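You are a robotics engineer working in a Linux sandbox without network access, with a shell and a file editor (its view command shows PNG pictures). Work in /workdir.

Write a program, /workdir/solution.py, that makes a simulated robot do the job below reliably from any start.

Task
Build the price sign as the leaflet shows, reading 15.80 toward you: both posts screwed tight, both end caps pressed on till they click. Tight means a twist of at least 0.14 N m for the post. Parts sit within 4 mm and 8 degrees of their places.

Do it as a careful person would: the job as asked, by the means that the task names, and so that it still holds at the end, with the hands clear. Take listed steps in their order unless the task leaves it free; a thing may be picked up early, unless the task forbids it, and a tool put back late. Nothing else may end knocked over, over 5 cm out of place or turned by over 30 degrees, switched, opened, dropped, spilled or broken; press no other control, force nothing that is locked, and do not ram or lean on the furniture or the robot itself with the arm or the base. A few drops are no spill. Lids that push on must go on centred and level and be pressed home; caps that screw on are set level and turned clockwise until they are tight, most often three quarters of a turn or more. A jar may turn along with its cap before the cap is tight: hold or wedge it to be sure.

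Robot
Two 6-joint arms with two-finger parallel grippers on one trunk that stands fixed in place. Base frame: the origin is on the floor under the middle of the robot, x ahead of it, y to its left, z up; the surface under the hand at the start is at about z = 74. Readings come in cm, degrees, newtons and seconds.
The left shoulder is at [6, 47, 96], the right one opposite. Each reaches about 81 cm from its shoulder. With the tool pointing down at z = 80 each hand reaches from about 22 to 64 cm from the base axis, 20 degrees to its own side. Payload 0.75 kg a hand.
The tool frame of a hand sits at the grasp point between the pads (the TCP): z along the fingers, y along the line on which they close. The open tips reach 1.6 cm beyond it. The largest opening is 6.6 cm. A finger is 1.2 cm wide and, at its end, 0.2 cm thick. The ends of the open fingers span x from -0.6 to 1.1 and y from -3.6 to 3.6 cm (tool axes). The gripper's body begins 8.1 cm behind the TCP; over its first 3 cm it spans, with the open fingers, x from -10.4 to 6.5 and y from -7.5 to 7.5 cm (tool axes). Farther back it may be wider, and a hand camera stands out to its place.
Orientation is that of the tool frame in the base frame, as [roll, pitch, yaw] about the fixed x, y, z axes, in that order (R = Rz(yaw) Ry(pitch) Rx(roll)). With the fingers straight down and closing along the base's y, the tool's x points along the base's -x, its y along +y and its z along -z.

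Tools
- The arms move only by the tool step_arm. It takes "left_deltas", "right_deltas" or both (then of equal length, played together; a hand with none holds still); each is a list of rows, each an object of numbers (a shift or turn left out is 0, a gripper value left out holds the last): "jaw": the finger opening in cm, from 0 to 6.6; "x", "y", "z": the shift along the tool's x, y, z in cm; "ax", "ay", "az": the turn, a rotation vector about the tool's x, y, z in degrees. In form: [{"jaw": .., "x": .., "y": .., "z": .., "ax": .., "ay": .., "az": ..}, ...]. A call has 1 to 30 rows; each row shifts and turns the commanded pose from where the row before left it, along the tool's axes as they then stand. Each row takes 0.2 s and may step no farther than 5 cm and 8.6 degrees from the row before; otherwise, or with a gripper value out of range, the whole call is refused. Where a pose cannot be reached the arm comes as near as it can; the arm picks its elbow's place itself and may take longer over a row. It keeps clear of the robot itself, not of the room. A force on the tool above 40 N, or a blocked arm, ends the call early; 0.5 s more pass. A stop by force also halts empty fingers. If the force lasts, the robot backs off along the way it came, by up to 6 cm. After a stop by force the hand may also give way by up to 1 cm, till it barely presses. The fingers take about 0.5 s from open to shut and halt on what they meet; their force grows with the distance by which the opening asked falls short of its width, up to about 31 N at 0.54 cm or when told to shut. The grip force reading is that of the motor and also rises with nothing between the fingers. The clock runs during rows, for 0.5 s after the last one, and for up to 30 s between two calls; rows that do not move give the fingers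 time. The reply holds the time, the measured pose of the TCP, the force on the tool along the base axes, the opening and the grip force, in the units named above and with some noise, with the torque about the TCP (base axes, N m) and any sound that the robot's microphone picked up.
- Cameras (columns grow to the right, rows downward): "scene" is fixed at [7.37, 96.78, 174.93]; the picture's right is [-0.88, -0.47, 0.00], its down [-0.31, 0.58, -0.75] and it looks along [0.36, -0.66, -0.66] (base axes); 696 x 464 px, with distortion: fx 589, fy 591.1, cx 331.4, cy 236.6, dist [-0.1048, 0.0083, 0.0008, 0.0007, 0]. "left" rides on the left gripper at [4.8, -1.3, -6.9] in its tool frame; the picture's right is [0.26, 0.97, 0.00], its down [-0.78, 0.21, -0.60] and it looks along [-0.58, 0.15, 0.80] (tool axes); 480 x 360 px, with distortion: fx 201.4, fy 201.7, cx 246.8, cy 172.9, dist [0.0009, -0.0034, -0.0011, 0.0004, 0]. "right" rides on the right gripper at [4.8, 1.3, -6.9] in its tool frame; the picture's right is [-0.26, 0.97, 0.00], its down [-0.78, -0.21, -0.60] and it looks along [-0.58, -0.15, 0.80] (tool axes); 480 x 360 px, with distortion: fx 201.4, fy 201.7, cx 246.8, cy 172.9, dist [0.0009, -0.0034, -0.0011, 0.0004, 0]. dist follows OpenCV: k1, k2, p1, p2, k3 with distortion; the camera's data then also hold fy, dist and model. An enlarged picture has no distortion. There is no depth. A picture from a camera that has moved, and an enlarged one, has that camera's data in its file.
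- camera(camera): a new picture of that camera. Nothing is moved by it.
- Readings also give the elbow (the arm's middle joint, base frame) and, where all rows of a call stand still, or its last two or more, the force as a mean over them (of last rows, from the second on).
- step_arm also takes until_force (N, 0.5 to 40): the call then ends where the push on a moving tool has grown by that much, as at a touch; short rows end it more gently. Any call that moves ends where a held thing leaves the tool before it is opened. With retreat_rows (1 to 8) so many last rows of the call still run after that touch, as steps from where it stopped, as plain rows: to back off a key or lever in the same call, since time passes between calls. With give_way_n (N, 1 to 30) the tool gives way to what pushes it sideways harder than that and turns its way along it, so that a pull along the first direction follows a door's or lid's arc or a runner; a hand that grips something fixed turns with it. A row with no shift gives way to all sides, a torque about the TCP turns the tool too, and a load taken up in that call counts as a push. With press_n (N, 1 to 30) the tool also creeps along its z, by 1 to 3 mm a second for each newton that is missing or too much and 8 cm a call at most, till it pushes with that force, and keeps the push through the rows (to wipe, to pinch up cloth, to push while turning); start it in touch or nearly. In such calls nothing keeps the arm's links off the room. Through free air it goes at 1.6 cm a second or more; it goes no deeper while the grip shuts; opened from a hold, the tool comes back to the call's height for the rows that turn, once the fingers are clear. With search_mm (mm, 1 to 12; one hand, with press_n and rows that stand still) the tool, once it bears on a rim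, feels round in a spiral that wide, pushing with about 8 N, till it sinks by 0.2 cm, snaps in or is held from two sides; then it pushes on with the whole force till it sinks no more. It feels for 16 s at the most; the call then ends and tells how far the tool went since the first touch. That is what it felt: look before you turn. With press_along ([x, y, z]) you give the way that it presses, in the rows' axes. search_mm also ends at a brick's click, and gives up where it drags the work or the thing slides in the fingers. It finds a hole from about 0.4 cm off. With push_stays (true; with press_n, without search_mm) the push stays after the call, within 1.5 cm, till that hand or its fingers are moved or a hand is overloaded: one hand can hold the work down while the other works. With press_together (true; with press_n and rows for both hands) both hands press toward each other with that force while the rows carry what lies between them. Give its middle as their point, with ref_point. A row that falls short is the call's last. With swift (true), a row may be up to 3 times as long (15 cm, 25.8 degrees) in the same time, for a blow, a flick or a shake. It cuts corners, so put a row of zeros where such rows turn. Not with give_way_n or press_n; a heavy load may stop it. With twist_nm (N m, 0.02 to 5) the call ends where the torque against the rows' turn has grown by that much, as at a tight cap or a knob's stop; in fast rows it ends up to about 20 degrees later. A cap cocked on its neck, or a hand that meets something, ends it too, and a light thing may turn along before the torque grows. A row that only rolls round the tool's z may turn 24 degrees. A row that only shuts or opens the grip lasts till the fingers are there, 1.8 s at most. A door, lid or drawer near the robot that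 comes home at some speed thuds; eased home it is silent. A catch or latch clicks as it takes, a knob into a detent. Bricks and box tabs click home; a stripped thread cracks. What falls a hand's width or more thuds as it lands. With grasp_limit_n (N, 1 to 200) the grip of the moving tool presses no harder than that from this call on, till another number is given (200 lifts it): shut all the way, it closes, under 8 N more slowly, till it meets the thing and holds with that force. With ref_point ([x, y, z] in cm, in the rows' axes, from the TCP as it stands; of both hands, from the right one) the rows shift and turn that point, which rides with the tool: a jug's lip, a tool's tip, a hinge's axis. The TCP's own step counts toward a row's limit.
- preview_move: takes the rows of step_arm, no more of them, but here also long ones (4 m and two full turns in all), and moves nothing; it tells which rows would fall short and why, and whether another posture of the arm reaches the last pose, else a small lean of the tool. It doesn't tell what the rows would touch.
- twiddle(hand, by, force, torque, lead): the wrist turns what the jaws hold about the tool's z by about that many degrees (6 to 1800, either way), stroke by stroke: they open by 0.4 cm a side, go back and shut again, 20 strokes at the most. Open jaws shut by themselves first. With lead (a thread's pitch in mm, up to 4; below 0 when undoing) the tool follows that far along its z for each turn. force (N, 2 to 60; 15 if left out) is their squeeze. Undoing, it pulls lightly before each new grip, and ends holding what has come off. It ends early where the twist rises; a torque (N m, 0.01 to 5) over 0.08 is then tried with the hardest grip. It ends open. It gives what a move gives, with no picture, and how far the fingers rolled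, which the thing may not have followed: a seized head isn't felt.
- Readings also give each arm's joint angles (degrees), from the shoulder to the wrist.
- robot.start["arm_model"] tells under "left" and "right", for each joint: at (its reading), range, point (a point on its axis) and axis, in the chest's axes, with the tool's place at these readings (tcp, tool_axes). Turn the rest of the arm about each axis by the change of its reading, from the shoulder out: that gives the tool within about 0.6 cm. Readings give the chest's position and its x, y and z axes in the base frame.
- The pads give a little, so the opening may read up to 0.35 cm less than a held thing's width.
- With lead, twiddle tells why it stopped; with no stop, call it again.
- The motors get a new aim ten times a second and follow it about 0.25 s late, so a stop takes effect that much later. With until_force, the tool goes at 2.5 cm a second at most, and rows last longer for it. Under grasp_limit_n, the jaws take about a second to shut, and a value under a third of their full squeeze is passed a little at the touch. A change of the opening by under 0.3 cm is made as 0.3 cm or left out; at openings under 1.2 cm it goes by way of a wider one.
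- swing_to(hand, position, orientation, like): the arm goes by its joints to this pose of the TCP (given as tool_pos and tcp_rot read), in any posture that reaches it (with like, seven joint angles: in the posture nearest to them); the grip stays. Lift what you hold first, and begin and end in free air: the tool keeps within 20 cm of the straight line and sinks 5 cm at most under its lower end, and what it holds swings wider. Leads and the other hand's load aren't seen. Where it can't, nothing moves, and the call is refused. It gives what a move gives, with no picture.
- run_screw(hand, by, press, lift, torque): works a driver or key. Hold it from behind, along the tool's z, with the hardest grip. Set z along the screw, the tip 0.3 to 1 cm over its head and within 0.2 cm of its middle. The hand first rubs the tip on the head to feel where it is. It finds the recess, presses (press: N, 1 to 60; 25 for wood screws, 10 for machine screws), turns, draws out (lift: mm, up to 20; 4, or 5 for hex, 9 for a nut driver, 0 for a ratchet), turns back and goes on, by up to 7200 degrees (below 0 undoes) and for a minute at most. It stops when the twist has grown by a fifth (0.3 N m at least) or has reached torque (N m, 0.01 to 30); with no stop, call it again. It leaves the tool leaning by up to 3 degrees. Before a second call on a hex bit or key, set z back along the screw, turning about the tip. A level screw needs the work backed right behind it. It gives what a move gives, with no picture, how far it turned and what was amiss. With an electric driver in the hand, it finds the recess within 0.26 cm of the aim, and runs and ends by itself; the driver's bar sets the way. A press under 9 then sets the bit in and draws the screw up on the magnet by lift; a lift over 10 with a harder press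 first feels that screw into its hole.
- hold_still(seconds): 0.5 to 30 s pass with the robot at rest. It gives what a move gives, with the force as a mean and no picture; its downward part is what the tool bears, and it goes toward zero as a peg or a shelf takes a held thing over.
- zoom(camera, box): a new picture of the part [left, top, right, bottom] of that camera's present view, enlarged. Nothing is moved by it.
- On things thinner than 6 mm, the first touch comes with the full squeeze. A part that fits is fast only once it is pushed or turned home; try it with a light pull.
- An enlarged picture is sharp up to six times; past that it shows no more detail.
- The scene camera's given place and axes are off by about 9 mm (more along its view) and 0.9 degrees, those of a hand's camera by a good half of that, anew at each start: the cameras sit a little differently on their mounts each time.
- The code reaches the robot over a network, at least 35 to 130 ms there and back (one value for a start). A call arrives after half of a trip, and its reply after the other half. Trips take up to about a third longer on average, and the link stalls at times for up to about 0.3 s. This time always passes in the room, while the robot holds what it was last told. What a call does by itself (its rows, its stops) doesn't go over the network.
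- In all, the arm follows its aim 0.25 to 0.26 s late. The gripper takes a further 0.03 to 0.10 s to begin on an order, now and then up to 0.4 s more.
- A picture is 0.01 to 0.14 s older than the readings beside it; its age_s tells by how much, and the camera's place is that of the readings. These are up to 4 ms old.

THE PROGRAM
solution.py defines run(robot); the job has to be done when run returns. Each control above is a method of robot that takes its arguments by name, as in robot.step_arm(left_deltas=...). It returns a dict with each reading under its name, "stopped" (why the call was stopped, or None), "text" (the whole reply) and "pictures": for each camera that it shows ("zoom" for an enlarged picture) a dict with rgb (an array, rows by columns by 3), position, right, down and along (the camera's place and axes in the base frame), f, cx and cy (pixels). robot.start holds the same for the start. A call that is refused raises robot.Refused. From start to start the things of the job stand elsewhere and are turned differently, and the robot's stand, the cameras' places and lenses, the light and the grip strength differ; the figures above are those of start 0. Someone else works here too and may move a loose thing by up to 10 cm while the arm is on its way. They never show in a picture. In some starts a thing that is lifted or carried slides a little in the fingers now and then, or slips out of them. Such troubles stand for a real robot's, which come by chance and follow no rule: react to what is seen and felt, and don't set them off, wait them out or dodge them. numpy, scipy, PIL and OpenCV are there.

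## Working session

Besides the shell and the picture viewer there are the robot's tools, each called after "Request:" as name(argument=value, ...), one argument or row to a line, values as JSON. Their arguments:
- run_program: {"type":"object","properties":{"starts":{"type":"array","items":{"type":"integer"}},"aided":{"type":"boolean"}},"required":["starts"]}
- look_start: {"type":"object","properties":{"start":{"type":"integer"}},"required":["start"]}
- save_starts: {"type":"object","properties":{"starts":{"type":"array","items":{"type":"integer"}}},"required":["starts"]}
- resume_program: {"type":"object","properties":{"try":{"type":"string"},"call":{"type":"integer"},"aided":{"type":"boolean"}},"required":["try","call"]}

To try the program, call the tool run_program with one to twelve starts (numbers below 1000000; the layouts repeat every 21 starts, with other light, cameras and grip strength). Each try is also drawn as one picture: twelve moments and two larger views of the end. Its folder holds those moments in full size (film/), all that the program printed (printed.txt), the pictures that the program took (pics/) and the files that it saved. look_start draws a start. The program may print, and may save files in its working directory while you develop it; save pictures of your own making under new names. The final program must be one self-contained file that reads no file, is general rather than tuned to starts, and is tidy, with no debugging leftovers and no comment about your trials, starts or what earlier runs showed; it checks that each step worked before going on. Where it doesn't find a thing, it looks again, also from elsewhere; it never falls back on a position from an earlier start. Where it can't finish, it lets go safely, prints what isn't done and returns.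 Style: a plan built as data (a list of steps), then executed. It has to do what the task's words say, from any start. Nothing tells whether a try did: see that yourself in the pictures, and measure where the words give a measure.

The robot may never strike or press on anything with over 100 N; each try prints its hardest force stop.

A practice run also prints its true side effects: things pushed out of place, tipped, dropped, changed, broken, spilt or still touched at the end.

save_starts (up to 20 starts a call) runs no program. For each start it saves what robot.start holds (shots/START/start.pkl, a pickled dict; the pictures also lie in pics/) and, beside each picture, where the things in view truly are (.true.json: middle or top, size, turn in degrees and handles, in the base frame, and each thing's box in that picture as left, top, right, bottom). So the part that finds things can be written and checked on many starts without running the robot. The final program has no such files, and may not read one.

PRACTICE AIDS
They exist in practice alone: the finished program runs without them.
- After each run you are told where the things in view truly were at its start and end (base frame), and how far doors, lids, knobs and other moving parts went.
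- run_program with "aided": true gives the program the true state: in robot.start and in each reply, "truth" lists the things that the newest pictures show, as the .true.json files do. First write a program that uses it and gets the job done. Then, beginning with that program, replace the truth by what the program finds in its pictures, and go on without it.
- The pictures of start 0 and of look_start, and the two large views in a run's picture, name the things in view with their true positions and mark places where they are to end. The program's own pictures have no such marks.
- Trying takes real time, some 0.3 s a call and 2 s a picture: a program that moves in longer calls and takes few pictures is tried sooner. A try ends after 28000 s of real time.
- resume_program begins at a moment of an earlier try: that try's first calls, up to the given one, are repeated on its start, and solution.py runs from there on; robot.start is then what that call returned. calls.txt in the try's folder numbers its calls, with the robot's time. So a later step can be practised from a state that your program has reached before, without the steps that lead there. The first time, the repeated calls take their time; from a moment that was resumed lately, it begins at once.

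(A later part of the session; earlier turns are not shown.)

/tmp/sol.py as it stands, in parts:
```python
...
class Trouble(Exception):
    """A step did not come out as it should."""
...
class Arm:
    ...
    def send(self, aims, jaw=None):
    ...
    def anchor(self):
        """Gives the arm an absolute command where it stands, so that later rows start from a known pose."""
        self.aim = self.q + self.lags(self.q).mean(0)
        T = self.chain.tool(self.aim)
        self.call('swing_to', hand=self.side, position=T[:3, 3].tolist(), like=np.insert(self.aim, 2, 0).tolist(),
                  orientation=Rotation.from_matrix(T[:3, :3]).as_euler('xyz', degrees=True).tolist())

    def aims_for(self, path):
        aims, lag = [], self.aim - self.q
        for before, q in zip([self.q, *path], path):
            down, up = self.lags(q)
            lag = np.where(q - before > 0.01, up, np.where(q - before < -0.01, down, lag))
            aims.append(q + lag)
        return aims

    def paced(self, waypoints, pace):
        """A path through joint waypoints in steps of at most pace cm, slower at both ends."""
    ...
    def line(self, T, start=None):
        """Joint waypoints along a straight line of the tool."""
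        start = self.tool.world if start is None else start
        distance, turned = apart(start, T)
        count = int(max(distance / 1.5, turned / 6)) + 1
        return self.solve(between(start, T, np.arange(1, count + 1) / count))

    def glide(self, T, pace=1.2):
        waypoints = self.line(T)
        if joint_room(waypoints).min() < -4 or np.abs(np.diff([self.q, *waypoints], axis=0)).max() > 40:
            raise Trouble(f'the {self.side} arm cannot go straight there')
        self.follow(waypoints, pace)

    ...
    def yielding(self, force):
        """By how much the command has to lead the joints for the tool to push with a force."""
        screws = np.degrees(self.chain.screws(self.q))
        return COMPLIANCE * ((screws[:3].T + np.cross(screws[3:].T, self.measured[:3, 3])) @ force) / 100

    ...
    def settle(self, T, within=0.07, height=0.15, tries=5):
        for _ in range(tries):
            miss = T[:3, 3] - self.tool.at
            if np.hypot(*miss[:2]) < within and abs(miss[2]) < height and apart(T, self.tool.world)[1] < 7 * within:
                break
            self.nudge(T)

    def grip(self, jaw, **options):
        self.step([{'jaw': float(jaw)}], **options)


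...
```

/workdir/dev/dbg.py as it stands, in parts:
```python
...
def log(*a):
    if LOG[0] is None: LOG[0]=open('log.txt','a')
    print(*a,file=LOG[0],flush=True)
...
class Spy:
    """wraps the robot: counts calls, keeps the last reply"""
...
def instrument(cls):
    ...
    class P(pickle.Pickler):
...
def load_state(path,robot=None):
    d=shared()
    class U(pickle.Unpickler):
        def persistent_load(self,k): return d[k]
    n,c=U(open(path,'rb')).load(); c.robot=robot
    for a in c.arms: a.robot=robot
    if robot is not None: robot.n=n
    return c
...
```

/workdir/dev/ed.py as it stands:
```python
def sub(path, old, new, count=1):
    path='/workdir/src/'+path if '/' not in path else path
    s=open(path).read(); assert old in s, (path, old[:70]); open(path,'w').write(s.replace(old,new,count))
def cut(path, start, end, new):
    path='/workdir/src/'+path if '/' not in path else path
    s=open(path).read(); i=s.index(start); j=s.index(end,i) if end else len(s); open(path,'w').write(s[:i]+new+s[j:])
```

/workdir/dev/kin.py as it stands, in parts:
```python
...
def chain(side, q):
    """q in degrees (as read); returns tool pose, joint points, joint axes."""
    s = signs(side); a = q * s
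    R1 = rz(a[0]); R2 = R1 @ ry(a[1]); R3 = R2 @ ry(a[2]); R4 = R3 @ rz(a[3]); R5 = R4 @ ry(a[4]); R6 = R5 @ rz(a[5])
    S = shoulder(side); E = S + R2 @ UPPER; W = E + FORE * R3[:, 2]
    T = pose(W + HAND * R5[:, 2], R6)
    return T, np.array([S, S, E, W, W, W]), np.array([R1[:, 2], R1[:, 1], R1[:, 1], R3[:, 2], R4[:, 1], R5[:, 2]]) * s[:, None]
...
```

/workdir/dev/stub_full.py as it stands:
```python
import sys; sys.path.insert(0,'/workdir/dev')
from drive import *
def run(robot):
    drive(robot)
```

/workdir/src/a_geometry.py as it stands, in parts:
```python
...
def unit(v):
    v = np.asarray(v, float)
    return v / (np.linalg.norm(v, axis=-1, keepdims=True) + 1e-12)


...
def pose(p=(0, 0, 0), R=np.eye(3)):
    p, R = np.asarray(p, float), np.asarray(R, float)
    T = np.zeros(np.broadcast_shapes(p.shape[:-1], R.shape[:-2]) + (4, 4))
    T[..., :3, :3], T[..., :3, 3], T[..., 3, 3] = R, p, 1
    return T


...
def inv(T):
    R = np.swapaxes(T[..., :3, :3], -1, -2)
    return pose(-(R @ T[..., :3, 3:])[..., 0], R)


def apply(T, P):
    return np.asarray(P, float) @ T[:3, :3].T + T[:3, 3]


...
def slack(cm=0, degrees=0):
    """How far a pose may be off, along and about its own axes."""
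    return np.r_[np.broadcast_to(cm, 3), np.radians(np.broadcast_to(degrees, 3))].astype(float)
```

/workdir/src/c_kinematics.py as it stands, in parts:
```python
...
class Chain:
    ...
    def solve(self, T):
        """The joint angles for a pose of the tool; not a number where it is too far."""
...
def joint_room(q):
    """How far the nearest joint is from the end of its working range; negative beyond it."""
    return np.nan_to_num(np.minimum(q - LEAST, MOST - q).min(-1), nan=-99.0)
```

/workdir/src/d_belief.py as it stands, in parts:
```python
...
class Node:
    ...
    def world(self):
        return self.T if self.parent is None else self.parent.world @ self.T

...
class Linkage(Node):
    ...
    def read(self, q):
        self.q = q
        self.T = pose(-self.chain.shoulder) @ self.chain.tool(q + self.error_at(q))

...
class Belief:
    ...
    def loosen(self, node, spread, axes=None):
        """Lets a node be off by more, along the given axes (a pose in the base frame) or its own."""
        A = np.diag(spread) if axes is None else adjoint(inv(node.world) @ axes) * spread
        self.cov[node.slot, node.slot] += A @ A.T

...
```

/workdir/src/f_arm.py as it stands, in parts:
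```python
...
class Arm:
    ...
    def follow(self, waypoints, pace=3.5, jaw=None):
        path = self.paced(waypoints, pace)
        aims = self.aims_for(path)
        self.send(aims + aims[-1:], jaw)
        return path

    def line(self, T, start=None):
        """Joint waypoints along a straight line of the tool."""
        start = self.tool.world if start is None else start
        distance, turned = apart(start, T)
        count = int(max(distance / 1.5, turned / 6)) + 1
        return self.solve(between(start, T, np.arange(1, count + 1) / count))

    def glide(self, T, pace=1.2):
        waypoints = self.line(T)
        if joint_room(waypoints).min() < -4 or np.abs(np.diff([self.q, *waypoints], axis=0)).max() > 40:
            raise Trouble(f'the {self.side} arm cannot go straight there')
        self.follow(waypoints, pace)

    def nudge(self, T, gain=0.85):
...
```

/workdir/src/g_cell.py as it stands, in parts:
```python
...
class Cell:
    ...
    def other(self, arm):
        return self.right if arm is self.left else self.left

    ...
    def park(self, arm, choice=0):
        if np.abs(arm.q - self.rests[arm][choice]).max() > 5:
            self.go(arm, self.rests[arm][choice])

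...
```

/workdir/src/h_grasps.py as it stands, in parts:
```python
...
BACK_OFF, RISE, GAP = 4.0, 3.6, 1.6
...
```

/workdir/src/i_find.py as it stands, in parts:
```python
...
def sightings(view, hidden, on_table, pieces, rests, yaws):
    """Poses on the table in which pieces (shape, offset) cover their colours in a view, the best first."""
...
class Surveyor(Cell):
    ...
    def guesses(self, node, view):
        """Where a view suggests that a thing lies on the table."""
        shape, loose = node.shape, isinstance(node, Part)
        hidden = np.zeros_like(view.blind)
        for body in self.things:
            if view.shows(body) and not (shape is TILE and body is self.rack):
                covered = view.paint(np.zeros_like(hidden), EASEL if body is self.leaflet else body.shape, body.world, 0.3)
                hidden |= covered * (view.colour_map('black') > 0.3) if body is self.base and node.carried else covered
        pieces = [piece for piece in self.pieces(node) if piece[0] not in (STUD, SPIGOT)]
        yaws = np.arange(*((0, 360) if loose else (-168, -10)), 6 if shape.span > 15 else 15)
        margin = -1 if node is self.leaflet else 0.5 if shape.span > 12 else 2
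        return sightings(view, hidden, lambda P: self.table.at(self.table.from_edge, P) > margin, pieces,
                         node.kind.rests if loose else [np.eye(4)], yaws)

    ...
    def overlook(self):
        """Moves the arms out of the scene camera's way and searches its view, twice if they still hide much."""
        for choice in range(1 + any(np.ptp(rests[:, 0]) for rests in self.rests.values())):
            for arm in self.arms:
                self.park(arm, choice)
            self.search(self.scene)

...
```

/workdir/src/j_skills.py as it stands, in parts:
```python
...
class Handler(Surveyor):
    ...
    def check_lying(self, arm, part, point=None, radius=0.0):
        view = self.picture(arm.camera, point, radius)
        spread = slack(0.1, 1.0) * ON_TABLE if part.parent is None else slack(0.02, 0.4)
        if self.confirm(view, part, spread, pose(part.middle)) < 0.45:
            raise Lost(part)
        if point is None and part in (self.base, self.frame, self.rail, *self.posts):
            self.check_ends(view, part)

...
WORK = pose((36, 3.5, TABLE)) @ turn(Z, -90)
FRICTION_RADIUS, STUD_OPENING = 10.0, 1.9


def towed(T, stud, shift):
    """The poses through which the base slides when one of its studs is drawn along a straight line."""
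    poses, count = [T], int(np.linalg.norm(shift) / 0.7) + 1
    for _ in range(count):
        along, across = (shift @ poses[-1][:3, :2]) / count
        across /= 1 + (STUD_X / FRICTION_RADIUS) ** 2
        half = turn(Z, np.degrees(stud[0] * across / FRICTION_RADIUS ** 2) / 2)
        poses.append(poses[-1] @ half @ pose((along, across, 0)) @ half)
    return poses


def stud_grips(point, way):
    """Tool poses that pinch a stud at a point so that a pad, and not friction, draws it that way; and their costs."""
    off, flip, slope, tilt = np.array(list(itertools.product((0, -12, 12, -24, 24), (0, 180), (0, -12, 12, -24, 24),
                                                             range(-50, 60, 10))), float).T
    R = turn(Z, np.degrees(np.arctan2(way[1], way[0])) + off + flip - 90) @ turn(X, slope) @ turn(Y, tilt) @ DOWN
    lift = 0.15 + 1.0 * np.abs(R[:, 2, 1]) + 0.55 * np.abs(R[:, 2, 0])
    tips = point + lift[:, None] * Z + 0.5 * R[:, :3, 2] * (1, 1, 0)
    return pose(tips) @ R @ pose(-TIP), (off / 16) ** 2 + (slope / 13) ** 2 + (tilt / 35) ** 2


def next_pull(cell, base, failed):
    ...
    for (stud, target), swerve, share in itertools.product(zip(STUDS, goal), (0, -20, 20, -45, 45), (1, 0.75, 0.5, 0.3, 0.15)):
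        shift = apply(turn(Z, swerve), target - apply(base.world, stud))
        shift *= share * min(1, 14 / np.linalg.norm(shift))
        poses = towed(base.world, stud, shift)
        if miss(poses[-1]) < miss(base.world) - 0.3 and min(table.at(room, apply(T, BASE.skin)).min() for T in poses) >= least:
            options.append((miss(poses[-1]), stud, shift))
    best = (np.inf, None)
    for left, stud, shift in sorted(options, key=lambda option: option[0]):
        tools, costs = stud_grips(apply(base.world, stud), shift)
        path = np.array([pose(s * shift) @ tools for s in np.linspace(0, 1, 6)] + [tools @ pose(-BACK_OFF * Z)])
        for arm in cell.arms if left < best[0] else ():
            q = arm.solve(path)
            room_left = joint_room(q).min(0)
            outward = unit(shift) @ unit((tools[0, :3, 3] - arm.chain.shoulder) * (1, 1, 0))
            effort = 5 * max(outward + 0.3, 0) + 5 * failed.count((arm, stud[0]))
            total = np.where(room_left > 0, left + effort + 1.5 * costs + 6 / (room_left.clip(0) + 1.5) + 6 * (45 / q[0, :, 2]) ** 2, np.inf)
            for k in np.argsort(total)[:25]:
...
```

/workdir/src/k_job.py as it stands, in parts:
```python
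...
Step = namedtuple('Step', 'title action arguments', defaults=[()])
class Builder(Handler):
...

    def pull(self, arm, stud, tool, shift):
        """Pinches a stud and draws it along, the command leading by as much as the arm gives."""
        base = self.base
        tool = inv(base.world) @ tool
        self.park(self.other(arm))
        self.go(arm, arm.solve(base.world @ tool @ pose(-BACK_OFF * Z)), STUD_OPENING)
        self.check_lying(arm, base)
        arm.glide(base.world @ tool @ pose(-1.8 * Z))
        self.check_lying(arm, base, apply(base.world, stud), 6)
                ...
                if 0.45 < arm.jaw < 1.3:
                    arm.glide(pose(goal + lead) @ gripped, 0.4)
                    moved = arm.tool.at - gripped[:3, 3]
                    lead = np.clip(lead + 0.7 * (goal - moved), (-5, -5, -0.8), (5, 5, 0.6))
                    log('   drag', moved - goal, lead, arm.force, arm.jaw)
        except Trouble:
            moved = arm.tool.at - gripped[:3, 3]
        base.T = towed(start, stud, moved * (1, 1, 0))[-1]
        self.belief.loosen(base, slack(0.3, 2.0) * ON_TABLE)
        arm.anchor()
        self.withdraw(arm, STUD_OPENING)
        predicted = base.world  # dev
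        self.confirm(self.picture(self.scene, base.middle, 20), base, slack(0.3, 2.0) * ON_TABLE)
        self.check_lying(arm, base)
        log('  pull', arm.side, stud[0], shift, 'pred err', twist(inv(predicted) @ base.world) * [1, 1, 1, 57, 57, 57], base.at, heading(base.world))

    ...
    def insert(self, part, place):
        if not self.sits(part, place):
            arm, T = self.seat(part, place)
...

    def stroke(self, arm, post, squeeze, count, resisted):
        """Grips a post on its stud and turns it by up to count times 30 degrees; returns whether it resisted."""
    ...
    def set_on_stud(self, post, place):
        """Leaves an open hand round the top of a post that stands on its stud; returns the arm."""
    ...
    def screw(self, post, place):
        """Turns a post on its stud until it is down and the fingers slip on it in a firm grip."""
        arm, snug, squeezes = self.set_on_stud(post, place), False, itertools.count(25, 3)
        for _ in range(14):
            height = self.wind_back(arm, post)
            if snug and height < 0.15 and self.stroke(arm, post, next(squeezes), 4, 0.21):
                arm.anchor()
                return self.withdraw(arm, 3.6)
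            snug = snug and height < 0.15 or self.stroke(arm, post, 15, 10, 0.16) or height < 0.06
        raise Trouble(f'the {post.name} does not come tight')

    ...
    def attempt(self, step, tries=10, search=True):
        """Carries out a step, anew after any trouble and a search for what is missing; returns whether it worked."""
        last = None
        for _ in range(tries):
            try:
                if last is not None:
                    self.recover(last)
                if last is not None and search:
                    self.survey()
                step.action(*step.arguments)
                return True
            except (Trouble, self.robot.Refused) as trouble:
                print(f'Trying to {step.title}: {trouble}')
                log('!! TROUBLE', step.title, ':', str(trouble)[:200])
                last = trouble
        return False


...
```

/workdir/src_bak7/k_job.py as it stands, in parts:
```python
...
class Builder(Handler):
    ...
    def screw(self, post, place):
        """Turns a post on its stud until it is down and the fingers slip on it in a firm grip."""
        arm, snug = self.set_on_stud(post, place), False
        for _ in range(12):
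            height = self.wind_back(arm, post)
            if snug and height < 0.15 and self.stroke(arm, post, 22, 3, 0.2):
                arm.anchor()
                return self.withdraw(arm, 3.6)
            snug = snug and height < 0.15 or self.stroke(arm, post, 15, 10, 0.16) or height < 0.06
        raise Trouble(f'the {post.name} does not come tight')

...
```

View /tmp/m.png

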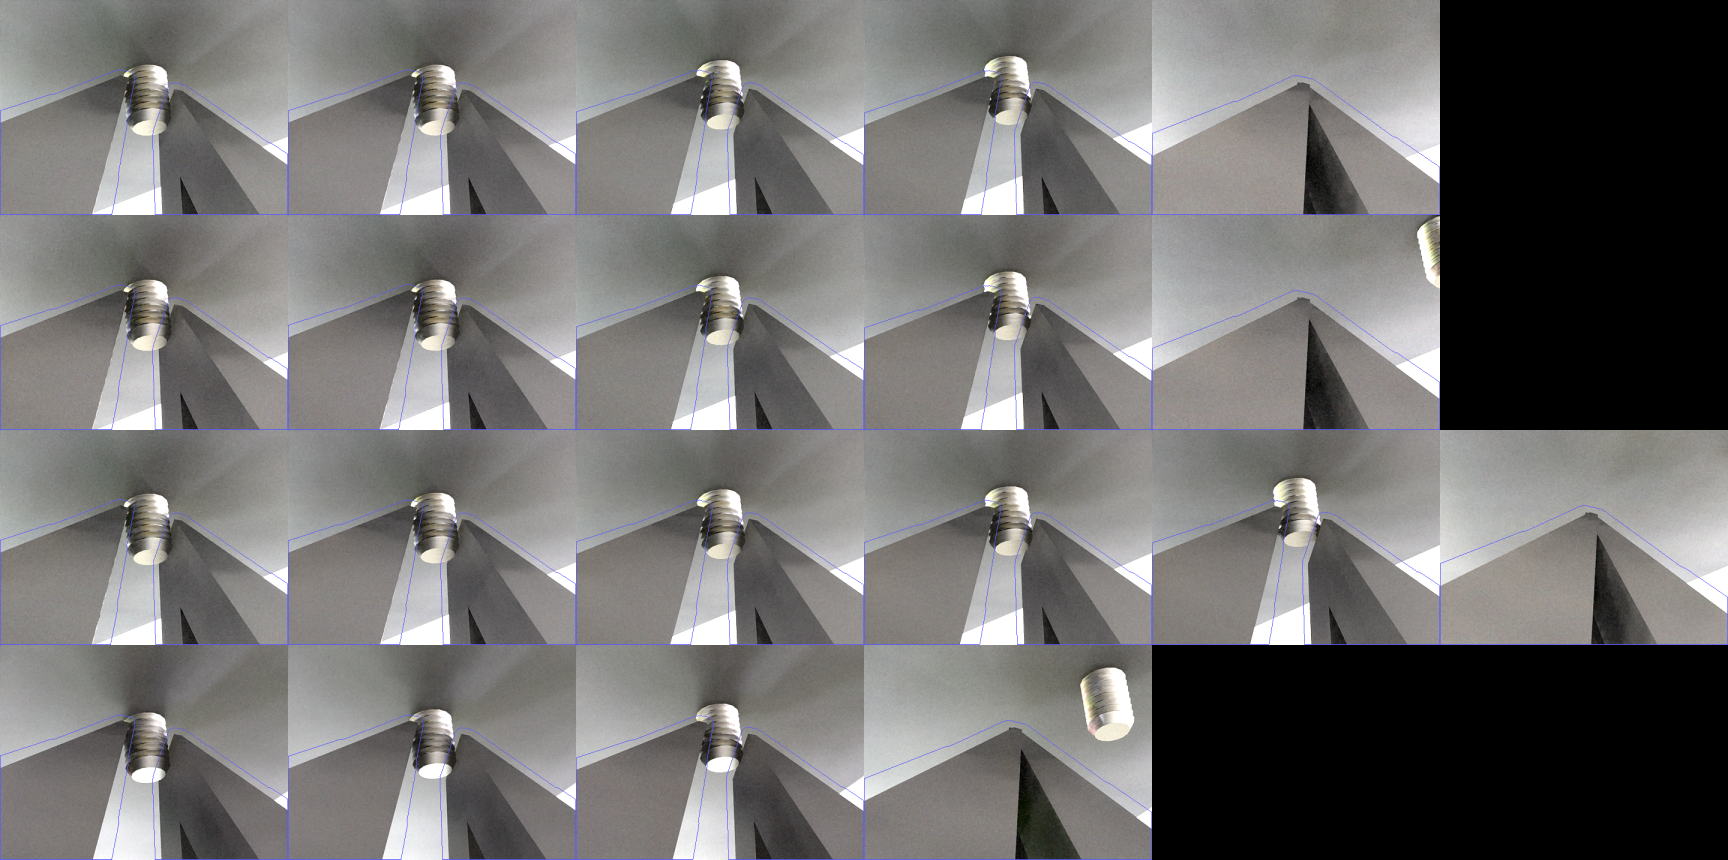

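```bash
cd /workdir; cat > /tmp/e.py <<'E'
import sys; sys.path.insert(0,'/workdir/dev')
from ed import *
sub('src/j_skills.py',"""FRICTION_RADIUS, STUD_OPENING = 10.0, 1.9
""","""FRICTION, FRICTION_RADIUS, STUD_OPENING = 18.0, 10.0, 1.9
ASKEW = 1 + (STUD_X / FRICTION_RADIUS) ** 2  # how much more readily a stud yields across the base than along it
""")
sub('src/j_skills.py',"""        along, across = (shift @ poses[-1][:3, :2]) / count
        across /= 1 + (STUD_X / FRICTION_RADIUS) ** 2
""","""        along, across = (shift @ poses[-1][:3, :2]) / (1, ASKEW) / count
""")
sub('src/j_skills.py',"""def stud_grips(point, way):
""","""def towing_force(T, shift):
    \"\"\"The force on a stud that makes it move along a shift, with the base at T.\"\"\"
    way = T[:3, :2] @ (shift @ T[:3, :2] / (1, ASKEW))
    return FRICTION * way / np.sqrt(way @ shift)


def stud_grips(point, way):
""")
sub('src/j_skills.py',"stud_grips(apply(base.world, stud), shift)","stud_grips(apply(base.world, stud), towing_force(base.world, shift))")
cut('src/k_job.py','''    def pull(self, arm, stud, tool, shift):''','''        self.belief.loosen(base, slack(0.3, 2.0) * ON_TABLE)
        arm.anchor()''','''    def haul(self, arm, stud, shift):
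        """Draws a pinched stud along, bearing down ever more if the fingertips ride up; returns how far it went."""
        start, gripped, weight = self.base.world, arm.tool.world, 7.0
        aims = arm.aims_for(arm.paced(arm.line(pose(shift) @ gripped), 0.4))
        aims, shares = np.array(4 * aims[:1] + aims), np.minimum(np.arange(1, len(aims) + 5) / 5, 1)
        with contextlib.suppress(Trouble):
            for some in np.array_split(np.arange(len(aims)), len(aims) // 6 + 1):
                moved = apply(arm.tool.world, TIP) - apply(gripped, TIP)
                weight = np.clip(weight + 15 * moved[2], 3, 16)
                force = towing_force(towed(start, stud, moved * (1, 1, 0))[-1], shift)
                log('   drag', moved, weight, arm.force, arm.jaw)
                if 0.45 < arm.jaw < 1.3:
                    arm.send([aims[k] + arm.yielding(shares[k] * force - weight * Z) for k in some])
        moved = (apply(arm.tool.world, TIP) - apply(gripped, TIP)) * (1, 1, 0)
        return moved if arm.jaw > 0.45 else unit(moved) * max(np.linalg.norm(moved) - 2.5, 0)

    def pull(self, arm, stud, tool, shift):
        """Pinches a stud, draws the base by it and looks where the base has got to."""
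        base = self.base
        tool = inv(base.world) @ tool
        self.park(self.other(arm))
        self.go(arm, arm.solve(base.world @ tool @ pose(-BACK_OFF * Z)), STUD_OPENING)
        self.check_lying(arm, base)
        arm.glide(base.world @ tool @ pose(-1.8 * Z))
        self.check_lying(arm, base, apply(base.world, stud), 6)
        arm.glide(base.world @ tool)
        arm.settle(base.world @ tool, 0.15, 0.1)
        arm.grip(0)
        log('   grip y', arm.tool.world[:3, 1], 'z', arm.tool.world[:3, 2], 'q', arm.q.round())
        base.T = towed(base.world, stud, self.haul(arm, stud, shift))[-1]
''')
sub('src/k_job.py',"""        arm, snug, squeezes = self.set_on_stud(post, place), False, itertools.count(25, 3)
""","""        arm, snug = self.set_on_stud(post, place), False
        tests = itertools.chain([(25, 4, 0.23), (200, 4, 0.21), (200, 4, 0.19)], itertools.repeat((200, 4, 0.17)))
""")
sub('src/k_job.py',"self.stroke(arm, post, next(squeezes), 4, 0.21)","self.stroke(arm, post, *next(tests))")
sub('src/i_find.py',"""        return sightings(view, hidden, lambda P: self.table.at(self.table.from_edge, P) > margin, pieces,
""","""        farthest = 85 if loose else np.inf
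        return sightings(view, hidden, lambda P: (self.table.at(self.table.from_edge, P) > margin) & (P[..., 0] < farthest), pieces,
""")
E
cat dev/ed.py; python3 /tmp/e.py; sed -n 44,88p src/k_job.py; grep -n "^def unit" -A4 src/a_geometry.py
cat > solution.py <<'E'
import sys; sys.path.insert(0,'/workdir/dev')
from drive import *
def run(robot):
    robot=Spy(robot); instrument(Cell)
    c=load_state(glob.glob('/workdir/runs/050_start321/s17.pkl')[0],robot)
    for a in c.arms: a.read(robot.start); a.anchor()
    c.overlook()
    c.attempt(Step('draw',c.draw_base),3)
E
```

```text
def sub(path, old, new, count=1):
    path='/workdir/src/'+path if '/' not in path else path
    s=open(path).read(); assert old in s, (path, old[:70]); open(path,'w').write(s.replace(old,new,count))
def cut(path, start, end, new):
    path='/workdir/src/'+path if '/' not in path else path
    s=open(path).read(); i=s.index(start); j=s.index(end,i) if end else len(s); open(path,'w').write(s[:i]+new+s[j:])
            return
        self.stage(part, fitting_grasps(self, part, WORK @ T, crowded=False), True)
        part.ready = True

    def haul(self, arm, stud, shift):
        """Draws a pinched stud along, bearing down ever more if the fingertips ride up; returns how far it went."""
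        start, gripped, weight = self.base.world, arm.tool.world, 7.0
        aims = arm.aims_for(arm.paced(arm.line(pose(shift) @ gripped), 0.4))
        aims, shares = np.array(4 * aims[:1] + aims), np.minimum(np.arange(1, len(aims) + 5) / 5, 1)
        with contextlib.suppress(Trouble):
            for some in np.array_split(np.arange(len(aims)), len(aims) // 6 + 1):
                moved = apply(arm.tool.world, TIP) - apply(gripped, TIP)
                weight = np.clip(weight + 15 * moved[2], 3, 16)
                force = towing_force(towed(start, stud, moved * (1, 1, 0))[-1], shift)
                log('   drag', moved, weight, arm.force, arm.jaw)
                if 0.45 < arm.jaw < 1.3:
                    arm.send([aims[k] + arm.yielding(shares[k] * force - weight * Z) for k in some])
        moved = (apply(arm.tool.world, TIP) - apply(gripped, TIP)) * (1, 1, 0)
        return moved if arm.jaw > 0.45 else unit(moved) * max(np.linalg.norm(moved) - 2.5, 0)

    def pull(self, arm, stud, tool, shift):
        """Pinches a stud, draws the base by it and looks where the base has got to."""
        base = self.base
        tool = inv(base.world) @ tool
        self.park(self.other(arm))
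        self.go(arm, arm.solve(base.world @ tool @ pose(-BACK_OFF * Z)), STUD_OPENING)
        self.check_lying(arm, base)
        arm.glide(base.world @ tool @ pose(-1.8 * Z))
        self.check_lying(arm, base, apply(base.world, stud), 6)
        arm.glide(base.world @ tool)
        arm.settle(base.world @ tool, 0.15, 0.1)
        arm.grip(0)
        log('   grip y', arm.tool.world[:3, 1], 'z', arm.tool.world[:3, 2], 'q', arm.q.round())
        base.T = towed(base.world, stud, self.haul(arm, stud, shift))[-1]
        self.belief.loosen(base, slack(0.3, 2.0) * ON_TABLE)
        arm.anchor()
        self.withdraw(arm, STUD_OPENING)
        predicted = base.world  # dev
        self.confirm(self.picture(self.scene, base.middle, 20), base, slack(0.3, 2.0) * ON_TABLE)
        self.check_lying(arm, base)
        log('  pull', arm.side, stud[0], shift, 'pred err', twist(inv(predicted) @ base.world) * [1, 1, 1, 57, 57, 57], base.at, heading(base.world))

    def draw_base(self):
        failed = []
        for pulls in range(14):
24:def unit(v):
25-    v = np.asarray(v, float)
26-    return v / (np.linalg.norm(v, axis=-1, keepdims=True) + 1e-12)
27-
28-
```

```bash
cd /workdir; cat > /tmp/e.py <<'E'
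import sys; sys.path.insert(0,'/workdir/dev')
from ed import *
sub('src/f_arm.py',"""    def glide(self, T, pace=1.2):
        waypoints = self.line(T)
        if joint_room(waypoints).min() < -4 or np.abs(np.diff([self.q, *waypoints], axis=0)).max() > 40:
            raise Trouble(f'the {self.side} arm cannot go straight there')
        self.follow(waypoints, pace)
""","""    def straight(self, T):
        waypoints = self.line(T)
        if joint_room(waypoints).min() < -4 or np.abs(np.diff([self.q, *waypoints], axis=0)).max() > 40:
            raise Trouble(f'the {self.side} arm cannot go straight there')
        return waypoints

    def glide(self, T):
        self.follow(self.straight(T), 1.2)
""")
sub('src/f_arm.py',"""    def line(self, T, start=None):
        \"\"\"Joint waypoints along a straight line of the tool.\"\"\"
        start = self.tool.world if start is None else start
""","""    def line(self, T):
        \"\"\"Joint waypoints along a straight line of the tool.\"\"\"
        start = self.tool.world
""")
sub('src/f_arm.py',"""        path = self.paced(waypoints, pace)
        aims = self.aims_for(path)
        self.send(aims + aims[-1:], jaw)
        return path
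""","""        aims = self.aims_for(self.paced(waypoints, pace))
        self.send(aims + aims[-1:], jaw)
""")
sub('src/k_job.py',"arm.paced(arm.line(pose(shift) @ gripped), 0.4)","arm.paced(arm.straight(pose(shift) @ gripped), 0.4)")
E
python3 /tmp/e.py; grep -n "\.line(\|glide(.*, [0-9.]*)$\|= .*follow(" src/*.py | cut -c1-170
```

```text
src/f_arm.py:144:        waypoints = self.line(T)
src/j_skills.py:160:                if joint_room(arm.line(way)).min() > -4]
src/j_skills.py:162:            arm.glide(max(ways, key=lambda way: min(self.clearance(arm, arm.line(way), arm.jaw, hand=arm.outline).min(), 0)))
src/j_skills.py:201:                elif joint_room(arm.line(pose(RISE * Z) @ arm.tool.world)).min() > -4:
```

Request:
resume_program(
  try="050_start321",
  call=252,
  aided=true,
)

```text
start 321: the program ran to its end; ended at 603 s after 162 calls; force stops 0; side effects: none; picture: runs/052_start321/film.png
truly, at the start (base frame, cm): sign frame middle [36.2, -11.3, 79.5], turned -63.0 degrees; figure one tile middle [56.5, 31.9, 77.6], turned -90.0 degrees; figure five tile middle [63.5, 42.7, 77.6], turned -90.0 degrees; point tile middle [56.5, 37.3, 77.6], turned -90.0 degrees; figure eight tile middle [56.5, 48.1, 77.6], turned -90.0 degrees; figure zero tile middle [63.5, 48.1, 77.6], turned -90.0 degrees; top rail middle [54.5, -20.3, 75.4], turned -73.0 degrees; offer card middle [69.0, -20.0, 78.1], turned -90.0 degrees; post middle [41.7, 24.6, 75.2], turned -158.0 degrees; post middle [53.9, 6.7, 75.2], turned 122.0 degrees; end cap middle [49.6, 21.3, 75.1], turned -98.0 degrees; end cap middle [42.2, 9.3, 75.1], turned -180.0 degrees; figure nine tile middle [63.5, 31.9, 77.6], turned -90.0 degrees; figure three tile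 middle [56.5, 42.7, 77.6], turned -90.0 degrees; figure six tile middle [63.5, 37.3, 77.6], turned -90.0 degrees; sign base middle [65.0, 10.0, 75.2], turned -90.0 degrees
truly, at the end (base frame, cm): sign frame middle [50.8, -34.3, 79.5], turned -53.0 degrees; figure one tile middle [56.5, 31.9, 77.6], turned -90.0 degrees; figure five tile middle [63.5, 42.7, 77.6], turned -90.0 degrees; point tile middle [56.5, 37.3, 77.6], turned -90.0 degrees; figure eight tile middle [56.5, 48.1, 77.6], turned -90.0 degrees; figure zero tile middle [63.5, 48.1, 77.6], turned -90.0 degrees; top rail middle [54.9, -29.6, 75.4], turned 128.0 degrees; offer card middle [69.0, -20.0, 78.1], turned -90.0 degrees; post middle [27.3, -21.3, 78.8], turned 94.0 degrees; end cap middle [37.7, 54.4, 75.1], turned 99.0 degrees; end cap middle [43.3, -37.4, 75.1], turned -130.0 degrees; sign base middle [35.9, 4.3, 75.2], turned -86.0 degrees; figure nine tile middle [63.5, 31.9, 77.6], turned -90.0 degrees; figure three tile middle [56.5, 42.7, 77.6], turned -90.0 degrees; figure six tile middle [63.5, 37.3, 77.6], turned -90.0 degrees
```

```bash
cd /workdir; grep -v "^  v\|ends base\|examine" runs/052_start321/log.txt | cut -c1-150 | head -70
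```

```text
   grip y [0.66 0.75 0.  ] z [ 0.37 -0.33 -0.87] q [ 21.  58.  55.  18.  41. -27.]
   drag [0. 0. 0.] 7.0 [-21.3   9.5   6.1] 0.73
   drag [-0.33 -0.11  0.01] 7.224482639656003 [27.6  7.9 -3.5] 0.73
   drag [-1.85 -0.55  0.02] 7.46613301053668 [34.2  6.7 -2.6] 0.75
   drag [-3.01 -0.9   0.05] 8.274998433687813 [34.5  9.9 -1.5] 0.73
   drag [-4.37 -1.33  0.04] 8.824285984775713 [33.6 11.5 -0.7] 0.75
   drag [-5.62 -1.73  0.07] 9.922164599243686 [34.1 13.  -0.9] 0.75
  pull left -9.0 [-8.88 -5.6  -0.  ] pred err [ 0.05 -0.3  -0.   -0.01  0.02 -1.93] [61.56  8.06 74.01] -73.11863120701496
   grip y [-0.98 -0.09 -0.2 ] z [ 0.22 -0.32 -0.92] q [ 24.  52.  66.  20.  45. 109.]
   drag [0. 0. 0.] 7.0 [-22.2  10.5   5.5] 0.86
   drag [-0.44 -0.03  0.05] 7.689253346510341 [33.1 -5.5 -2.5] 0.86
   drag [-2.7  -0.27  0.17] 10.188836372128137 [30.8 -2.9 -0.6] 0.84
   drag [-4.81 -0.56  0.27] 14.260552723463292 [27.9 -4.3  0.2] 0.81
   drag [-7.03 -0.67  0.15] 16.0 [29.  -3.5  3.1] 0.84
  [290 step_arm] {} stopped in row 6 (left hand): the held thing left the tool; the commanded pose is now the  | ['time_s: 433.8']
  pull left -9.0 [-13.77  -2.5   -0.01] pred err [-0.23 -0.56  0.    0.    0.    0.32] [55.78  8.08 74.02] -50.37605528489647
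   grip y [0.87 0.5  0.  ] z [ 0.38 -0.66 -0.65] q [ 33.  67.  46.  49.  30. -60.]
   drag [0. 0. 0.] 7.0 [-18.2  10.6   7.5] 0.73
   drag [-0.34 -0.14  0.01] 7.0763527146065 [28.3  0.2 -4.4] 0.75
   drag [-1.88 -0.88  0.03] 7.466647493233978 [29.3  4.5 -2.6] 0.75
   drag [-3.05 -1.44  0.02] 7.812049666052914 [27.3  5.8 -3.7] 0.75
   drag [-3.39 -1.55  0.03] 8.308398718695969 [36.9  5.  -6.5] 0.75
  [308 step_arm] {} stopped in row 6 (left hand): the arm was blocked; the commanded pose is now the measured  | ['time_s: 458.4', 'stops so far: 1']
  pull left 9.0 [-11.52  -7.95  -0.  ] pred err [ 0.54 -0.12 -0.    0.    0.01  1.13] [53.39  6.87 74.02] -62.468924828991874
   grip y [-0.96  0.19 -0.2 ] z [ 0.28  0.73 -0.63] q [  34.   61.   61.   67.   28. -101.]
   drag [0. 0. 0.] 7.0 [-10.4  -7.1   8.3] 0.88
   drag [-0.52 -0.23  0.04] 7.5285684596425 [28.9  8.2 -4.7] 0.9
   drag [-2.28 -1.11  0.  ] 7.5606680504655515 [29.9  5.1 -0.2] 0.84
  [328 step_arm] {} stopped in row 6 (right hand): the held thing left the tool; the commanded pose is now the | ['time_s: 488.2', 'stops so far: 1']
  pull right 9.0 [-13.72  -2.79  -0.01] pred err [ 1.69  0.59  0.    0.01 -0.    2.38] [51.23  6.49 74.03] -71.70609858208441
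   grip y [0.98 0.09 0.2 ] z [ 0.13  0.51 -0.85] q [ 37.  59.  55.  30.  43. 102.]
   drag [0. 0. 0.] 7.0 [-23.5 -17.4   6.1] 0.86
   drag [-0.62 -0.2   0.08] 8.246508562618587 [32.6 14.2 -1.8] 0.84
   drag [-2.57 -0.95  0.01] 8.352269008949207 [30.3  9.8  0. ] 0.86
   drag [-4.75 -1.65 -0.01] 8.153204869621334 [29.1  7.9 -0.1] 0.86
   drag [-6.89 -2.19  0.12] 9.916791814680195 [27.   8.5  0.9] 0.79
   drag [-9.01 -2.67  0.21] 13.086649468071172 [27.2  8.9  2.3] 0.75
  [350 step_arm] {} stopped in row 5 (right hand): the held thing left the tool; the commanded pose is now the | ['time_s: 516.1', 'stops so far: 1']
  pull right 9.0 [-13.75  -2.62  -0.01] pred err [ 0.29 -0.35  0.    0.   -0.    0.74] [45.59  4.67 74.03] -97.47084399151217
   grip y [-0.96 -0.27 -0.  ] z [ 0.05 -0.17 -0.98] q [ 35.  43.  81.  11.  50. 138.]
   drag [0. 0. 0.] 7.0 [-10.4   6.7   3.5] 0.75
   drag [-0.71 -0.02  0.  ] 7.065708743682009 [28.1  0.  -1. ] 0.75
   drag [-3.09 -0.35  0.01] 7.277112032709752 [23.8  0.4  0.7] 0.73
   drag [-4.88 -0.52  0.04] 7.9279757455305315 [28.8 -4.5 -0.2] 0.75
   drag [-6.94 -0.67  0.03] 8.384192397482167 [25.4 -3.6 -0.1] 0.75
   drag [-8.91 -0.87  0.03] 8.800059386994803 [26.7 -5.3 -0.3] 0.75
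  pull left -9.0 [-10.76  -1.09  -0.04] pred err [ 0.03 -0.65 -0.   -0.    0.01 -3.71] [38.92  3.83 74.04] -70.74614461082521
   grip y [1. 0. 0.] z [ 0.    0.34 -0.94] q [ 44.  44.  81.  23.  41. 121.]
   drag [0. 0. 0.] 7.0 [-10.1 -11.5   6.4] 0.73
   drag [-0.27 -0.03  0.01] 7.163485452789089 [14.9 -0.1 -1.1] 0.73
   drag [-1.78 -0.36  0.01] 7.3287354460671565 [26.   8.5 -0.3] 0.73
   drag [-3.68 -0.69  0.02] 7.667414115960057 [24.4  7.3  0. ] 0.75
  pull right 9.0 [-5.89 -0.83 -0.03] pred err [-0.05 -0.21  0.   -0.   -0.    1.86] [35.58  3.21 74.05] -84.52388400962221
   grip y [-0.28 -0.96  0.01] z [ 0.17 -0.05 -0.98] q [  52.   32.  103.   -7.   38. -135.]
   drag [0. 0. 0.] 7.0 [-9.4  9.6  2. ] 0.73
   drag [ 0.16  0.14 -0.03] 6.571441503736011 [  0.2 -24.1  -0.3] 0.75
  pull left -9.0 [ 0.34  0.57 -0.03] pred err [-0.07  0.    0.   -0.    0.01  0.63] [35.99  4.37 74.05] -86.76914088283992
```

```bash
cd /workdir; cat > /tmp/e.py <<'E'
import sys; sys.path.insert(0,'/workdir/dev')
from ed import *
sub('src/j_skills.py',"FRICTION, FRICTION_RADIUS, STUD_OPENING = 18.0,","FRICTION, FRICTION_RADIUS, STUD_OPENING = 20.0,")
sub('src/j_skills.py',"""    return pose(tips) @ R @ pose(-TIP), (off / 16) ** 2 + (slope / 13) ** 2 + (tilt / 35) ** 2
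""","""    riding_up = (-R[:, :3, 1] @ unit(way) * R[:, 2, 1]).clip(0)
    return pose(tips) @ R @ pose(-TIP), (off / 16) ** 2 + (slope / 13) ** 2 + (tilt / 35) ** 2 + 5 * riding_up
""")
sub('src/k_job.py',"except (Trouble, self.robot.Refused) as trouble:","except (Trouble, self.robot.Refused, ValueError) as trouble:")
E
python3 /tmp/e.py; cp dev/stub_full.py solution.py
```

```text
(no output)
```

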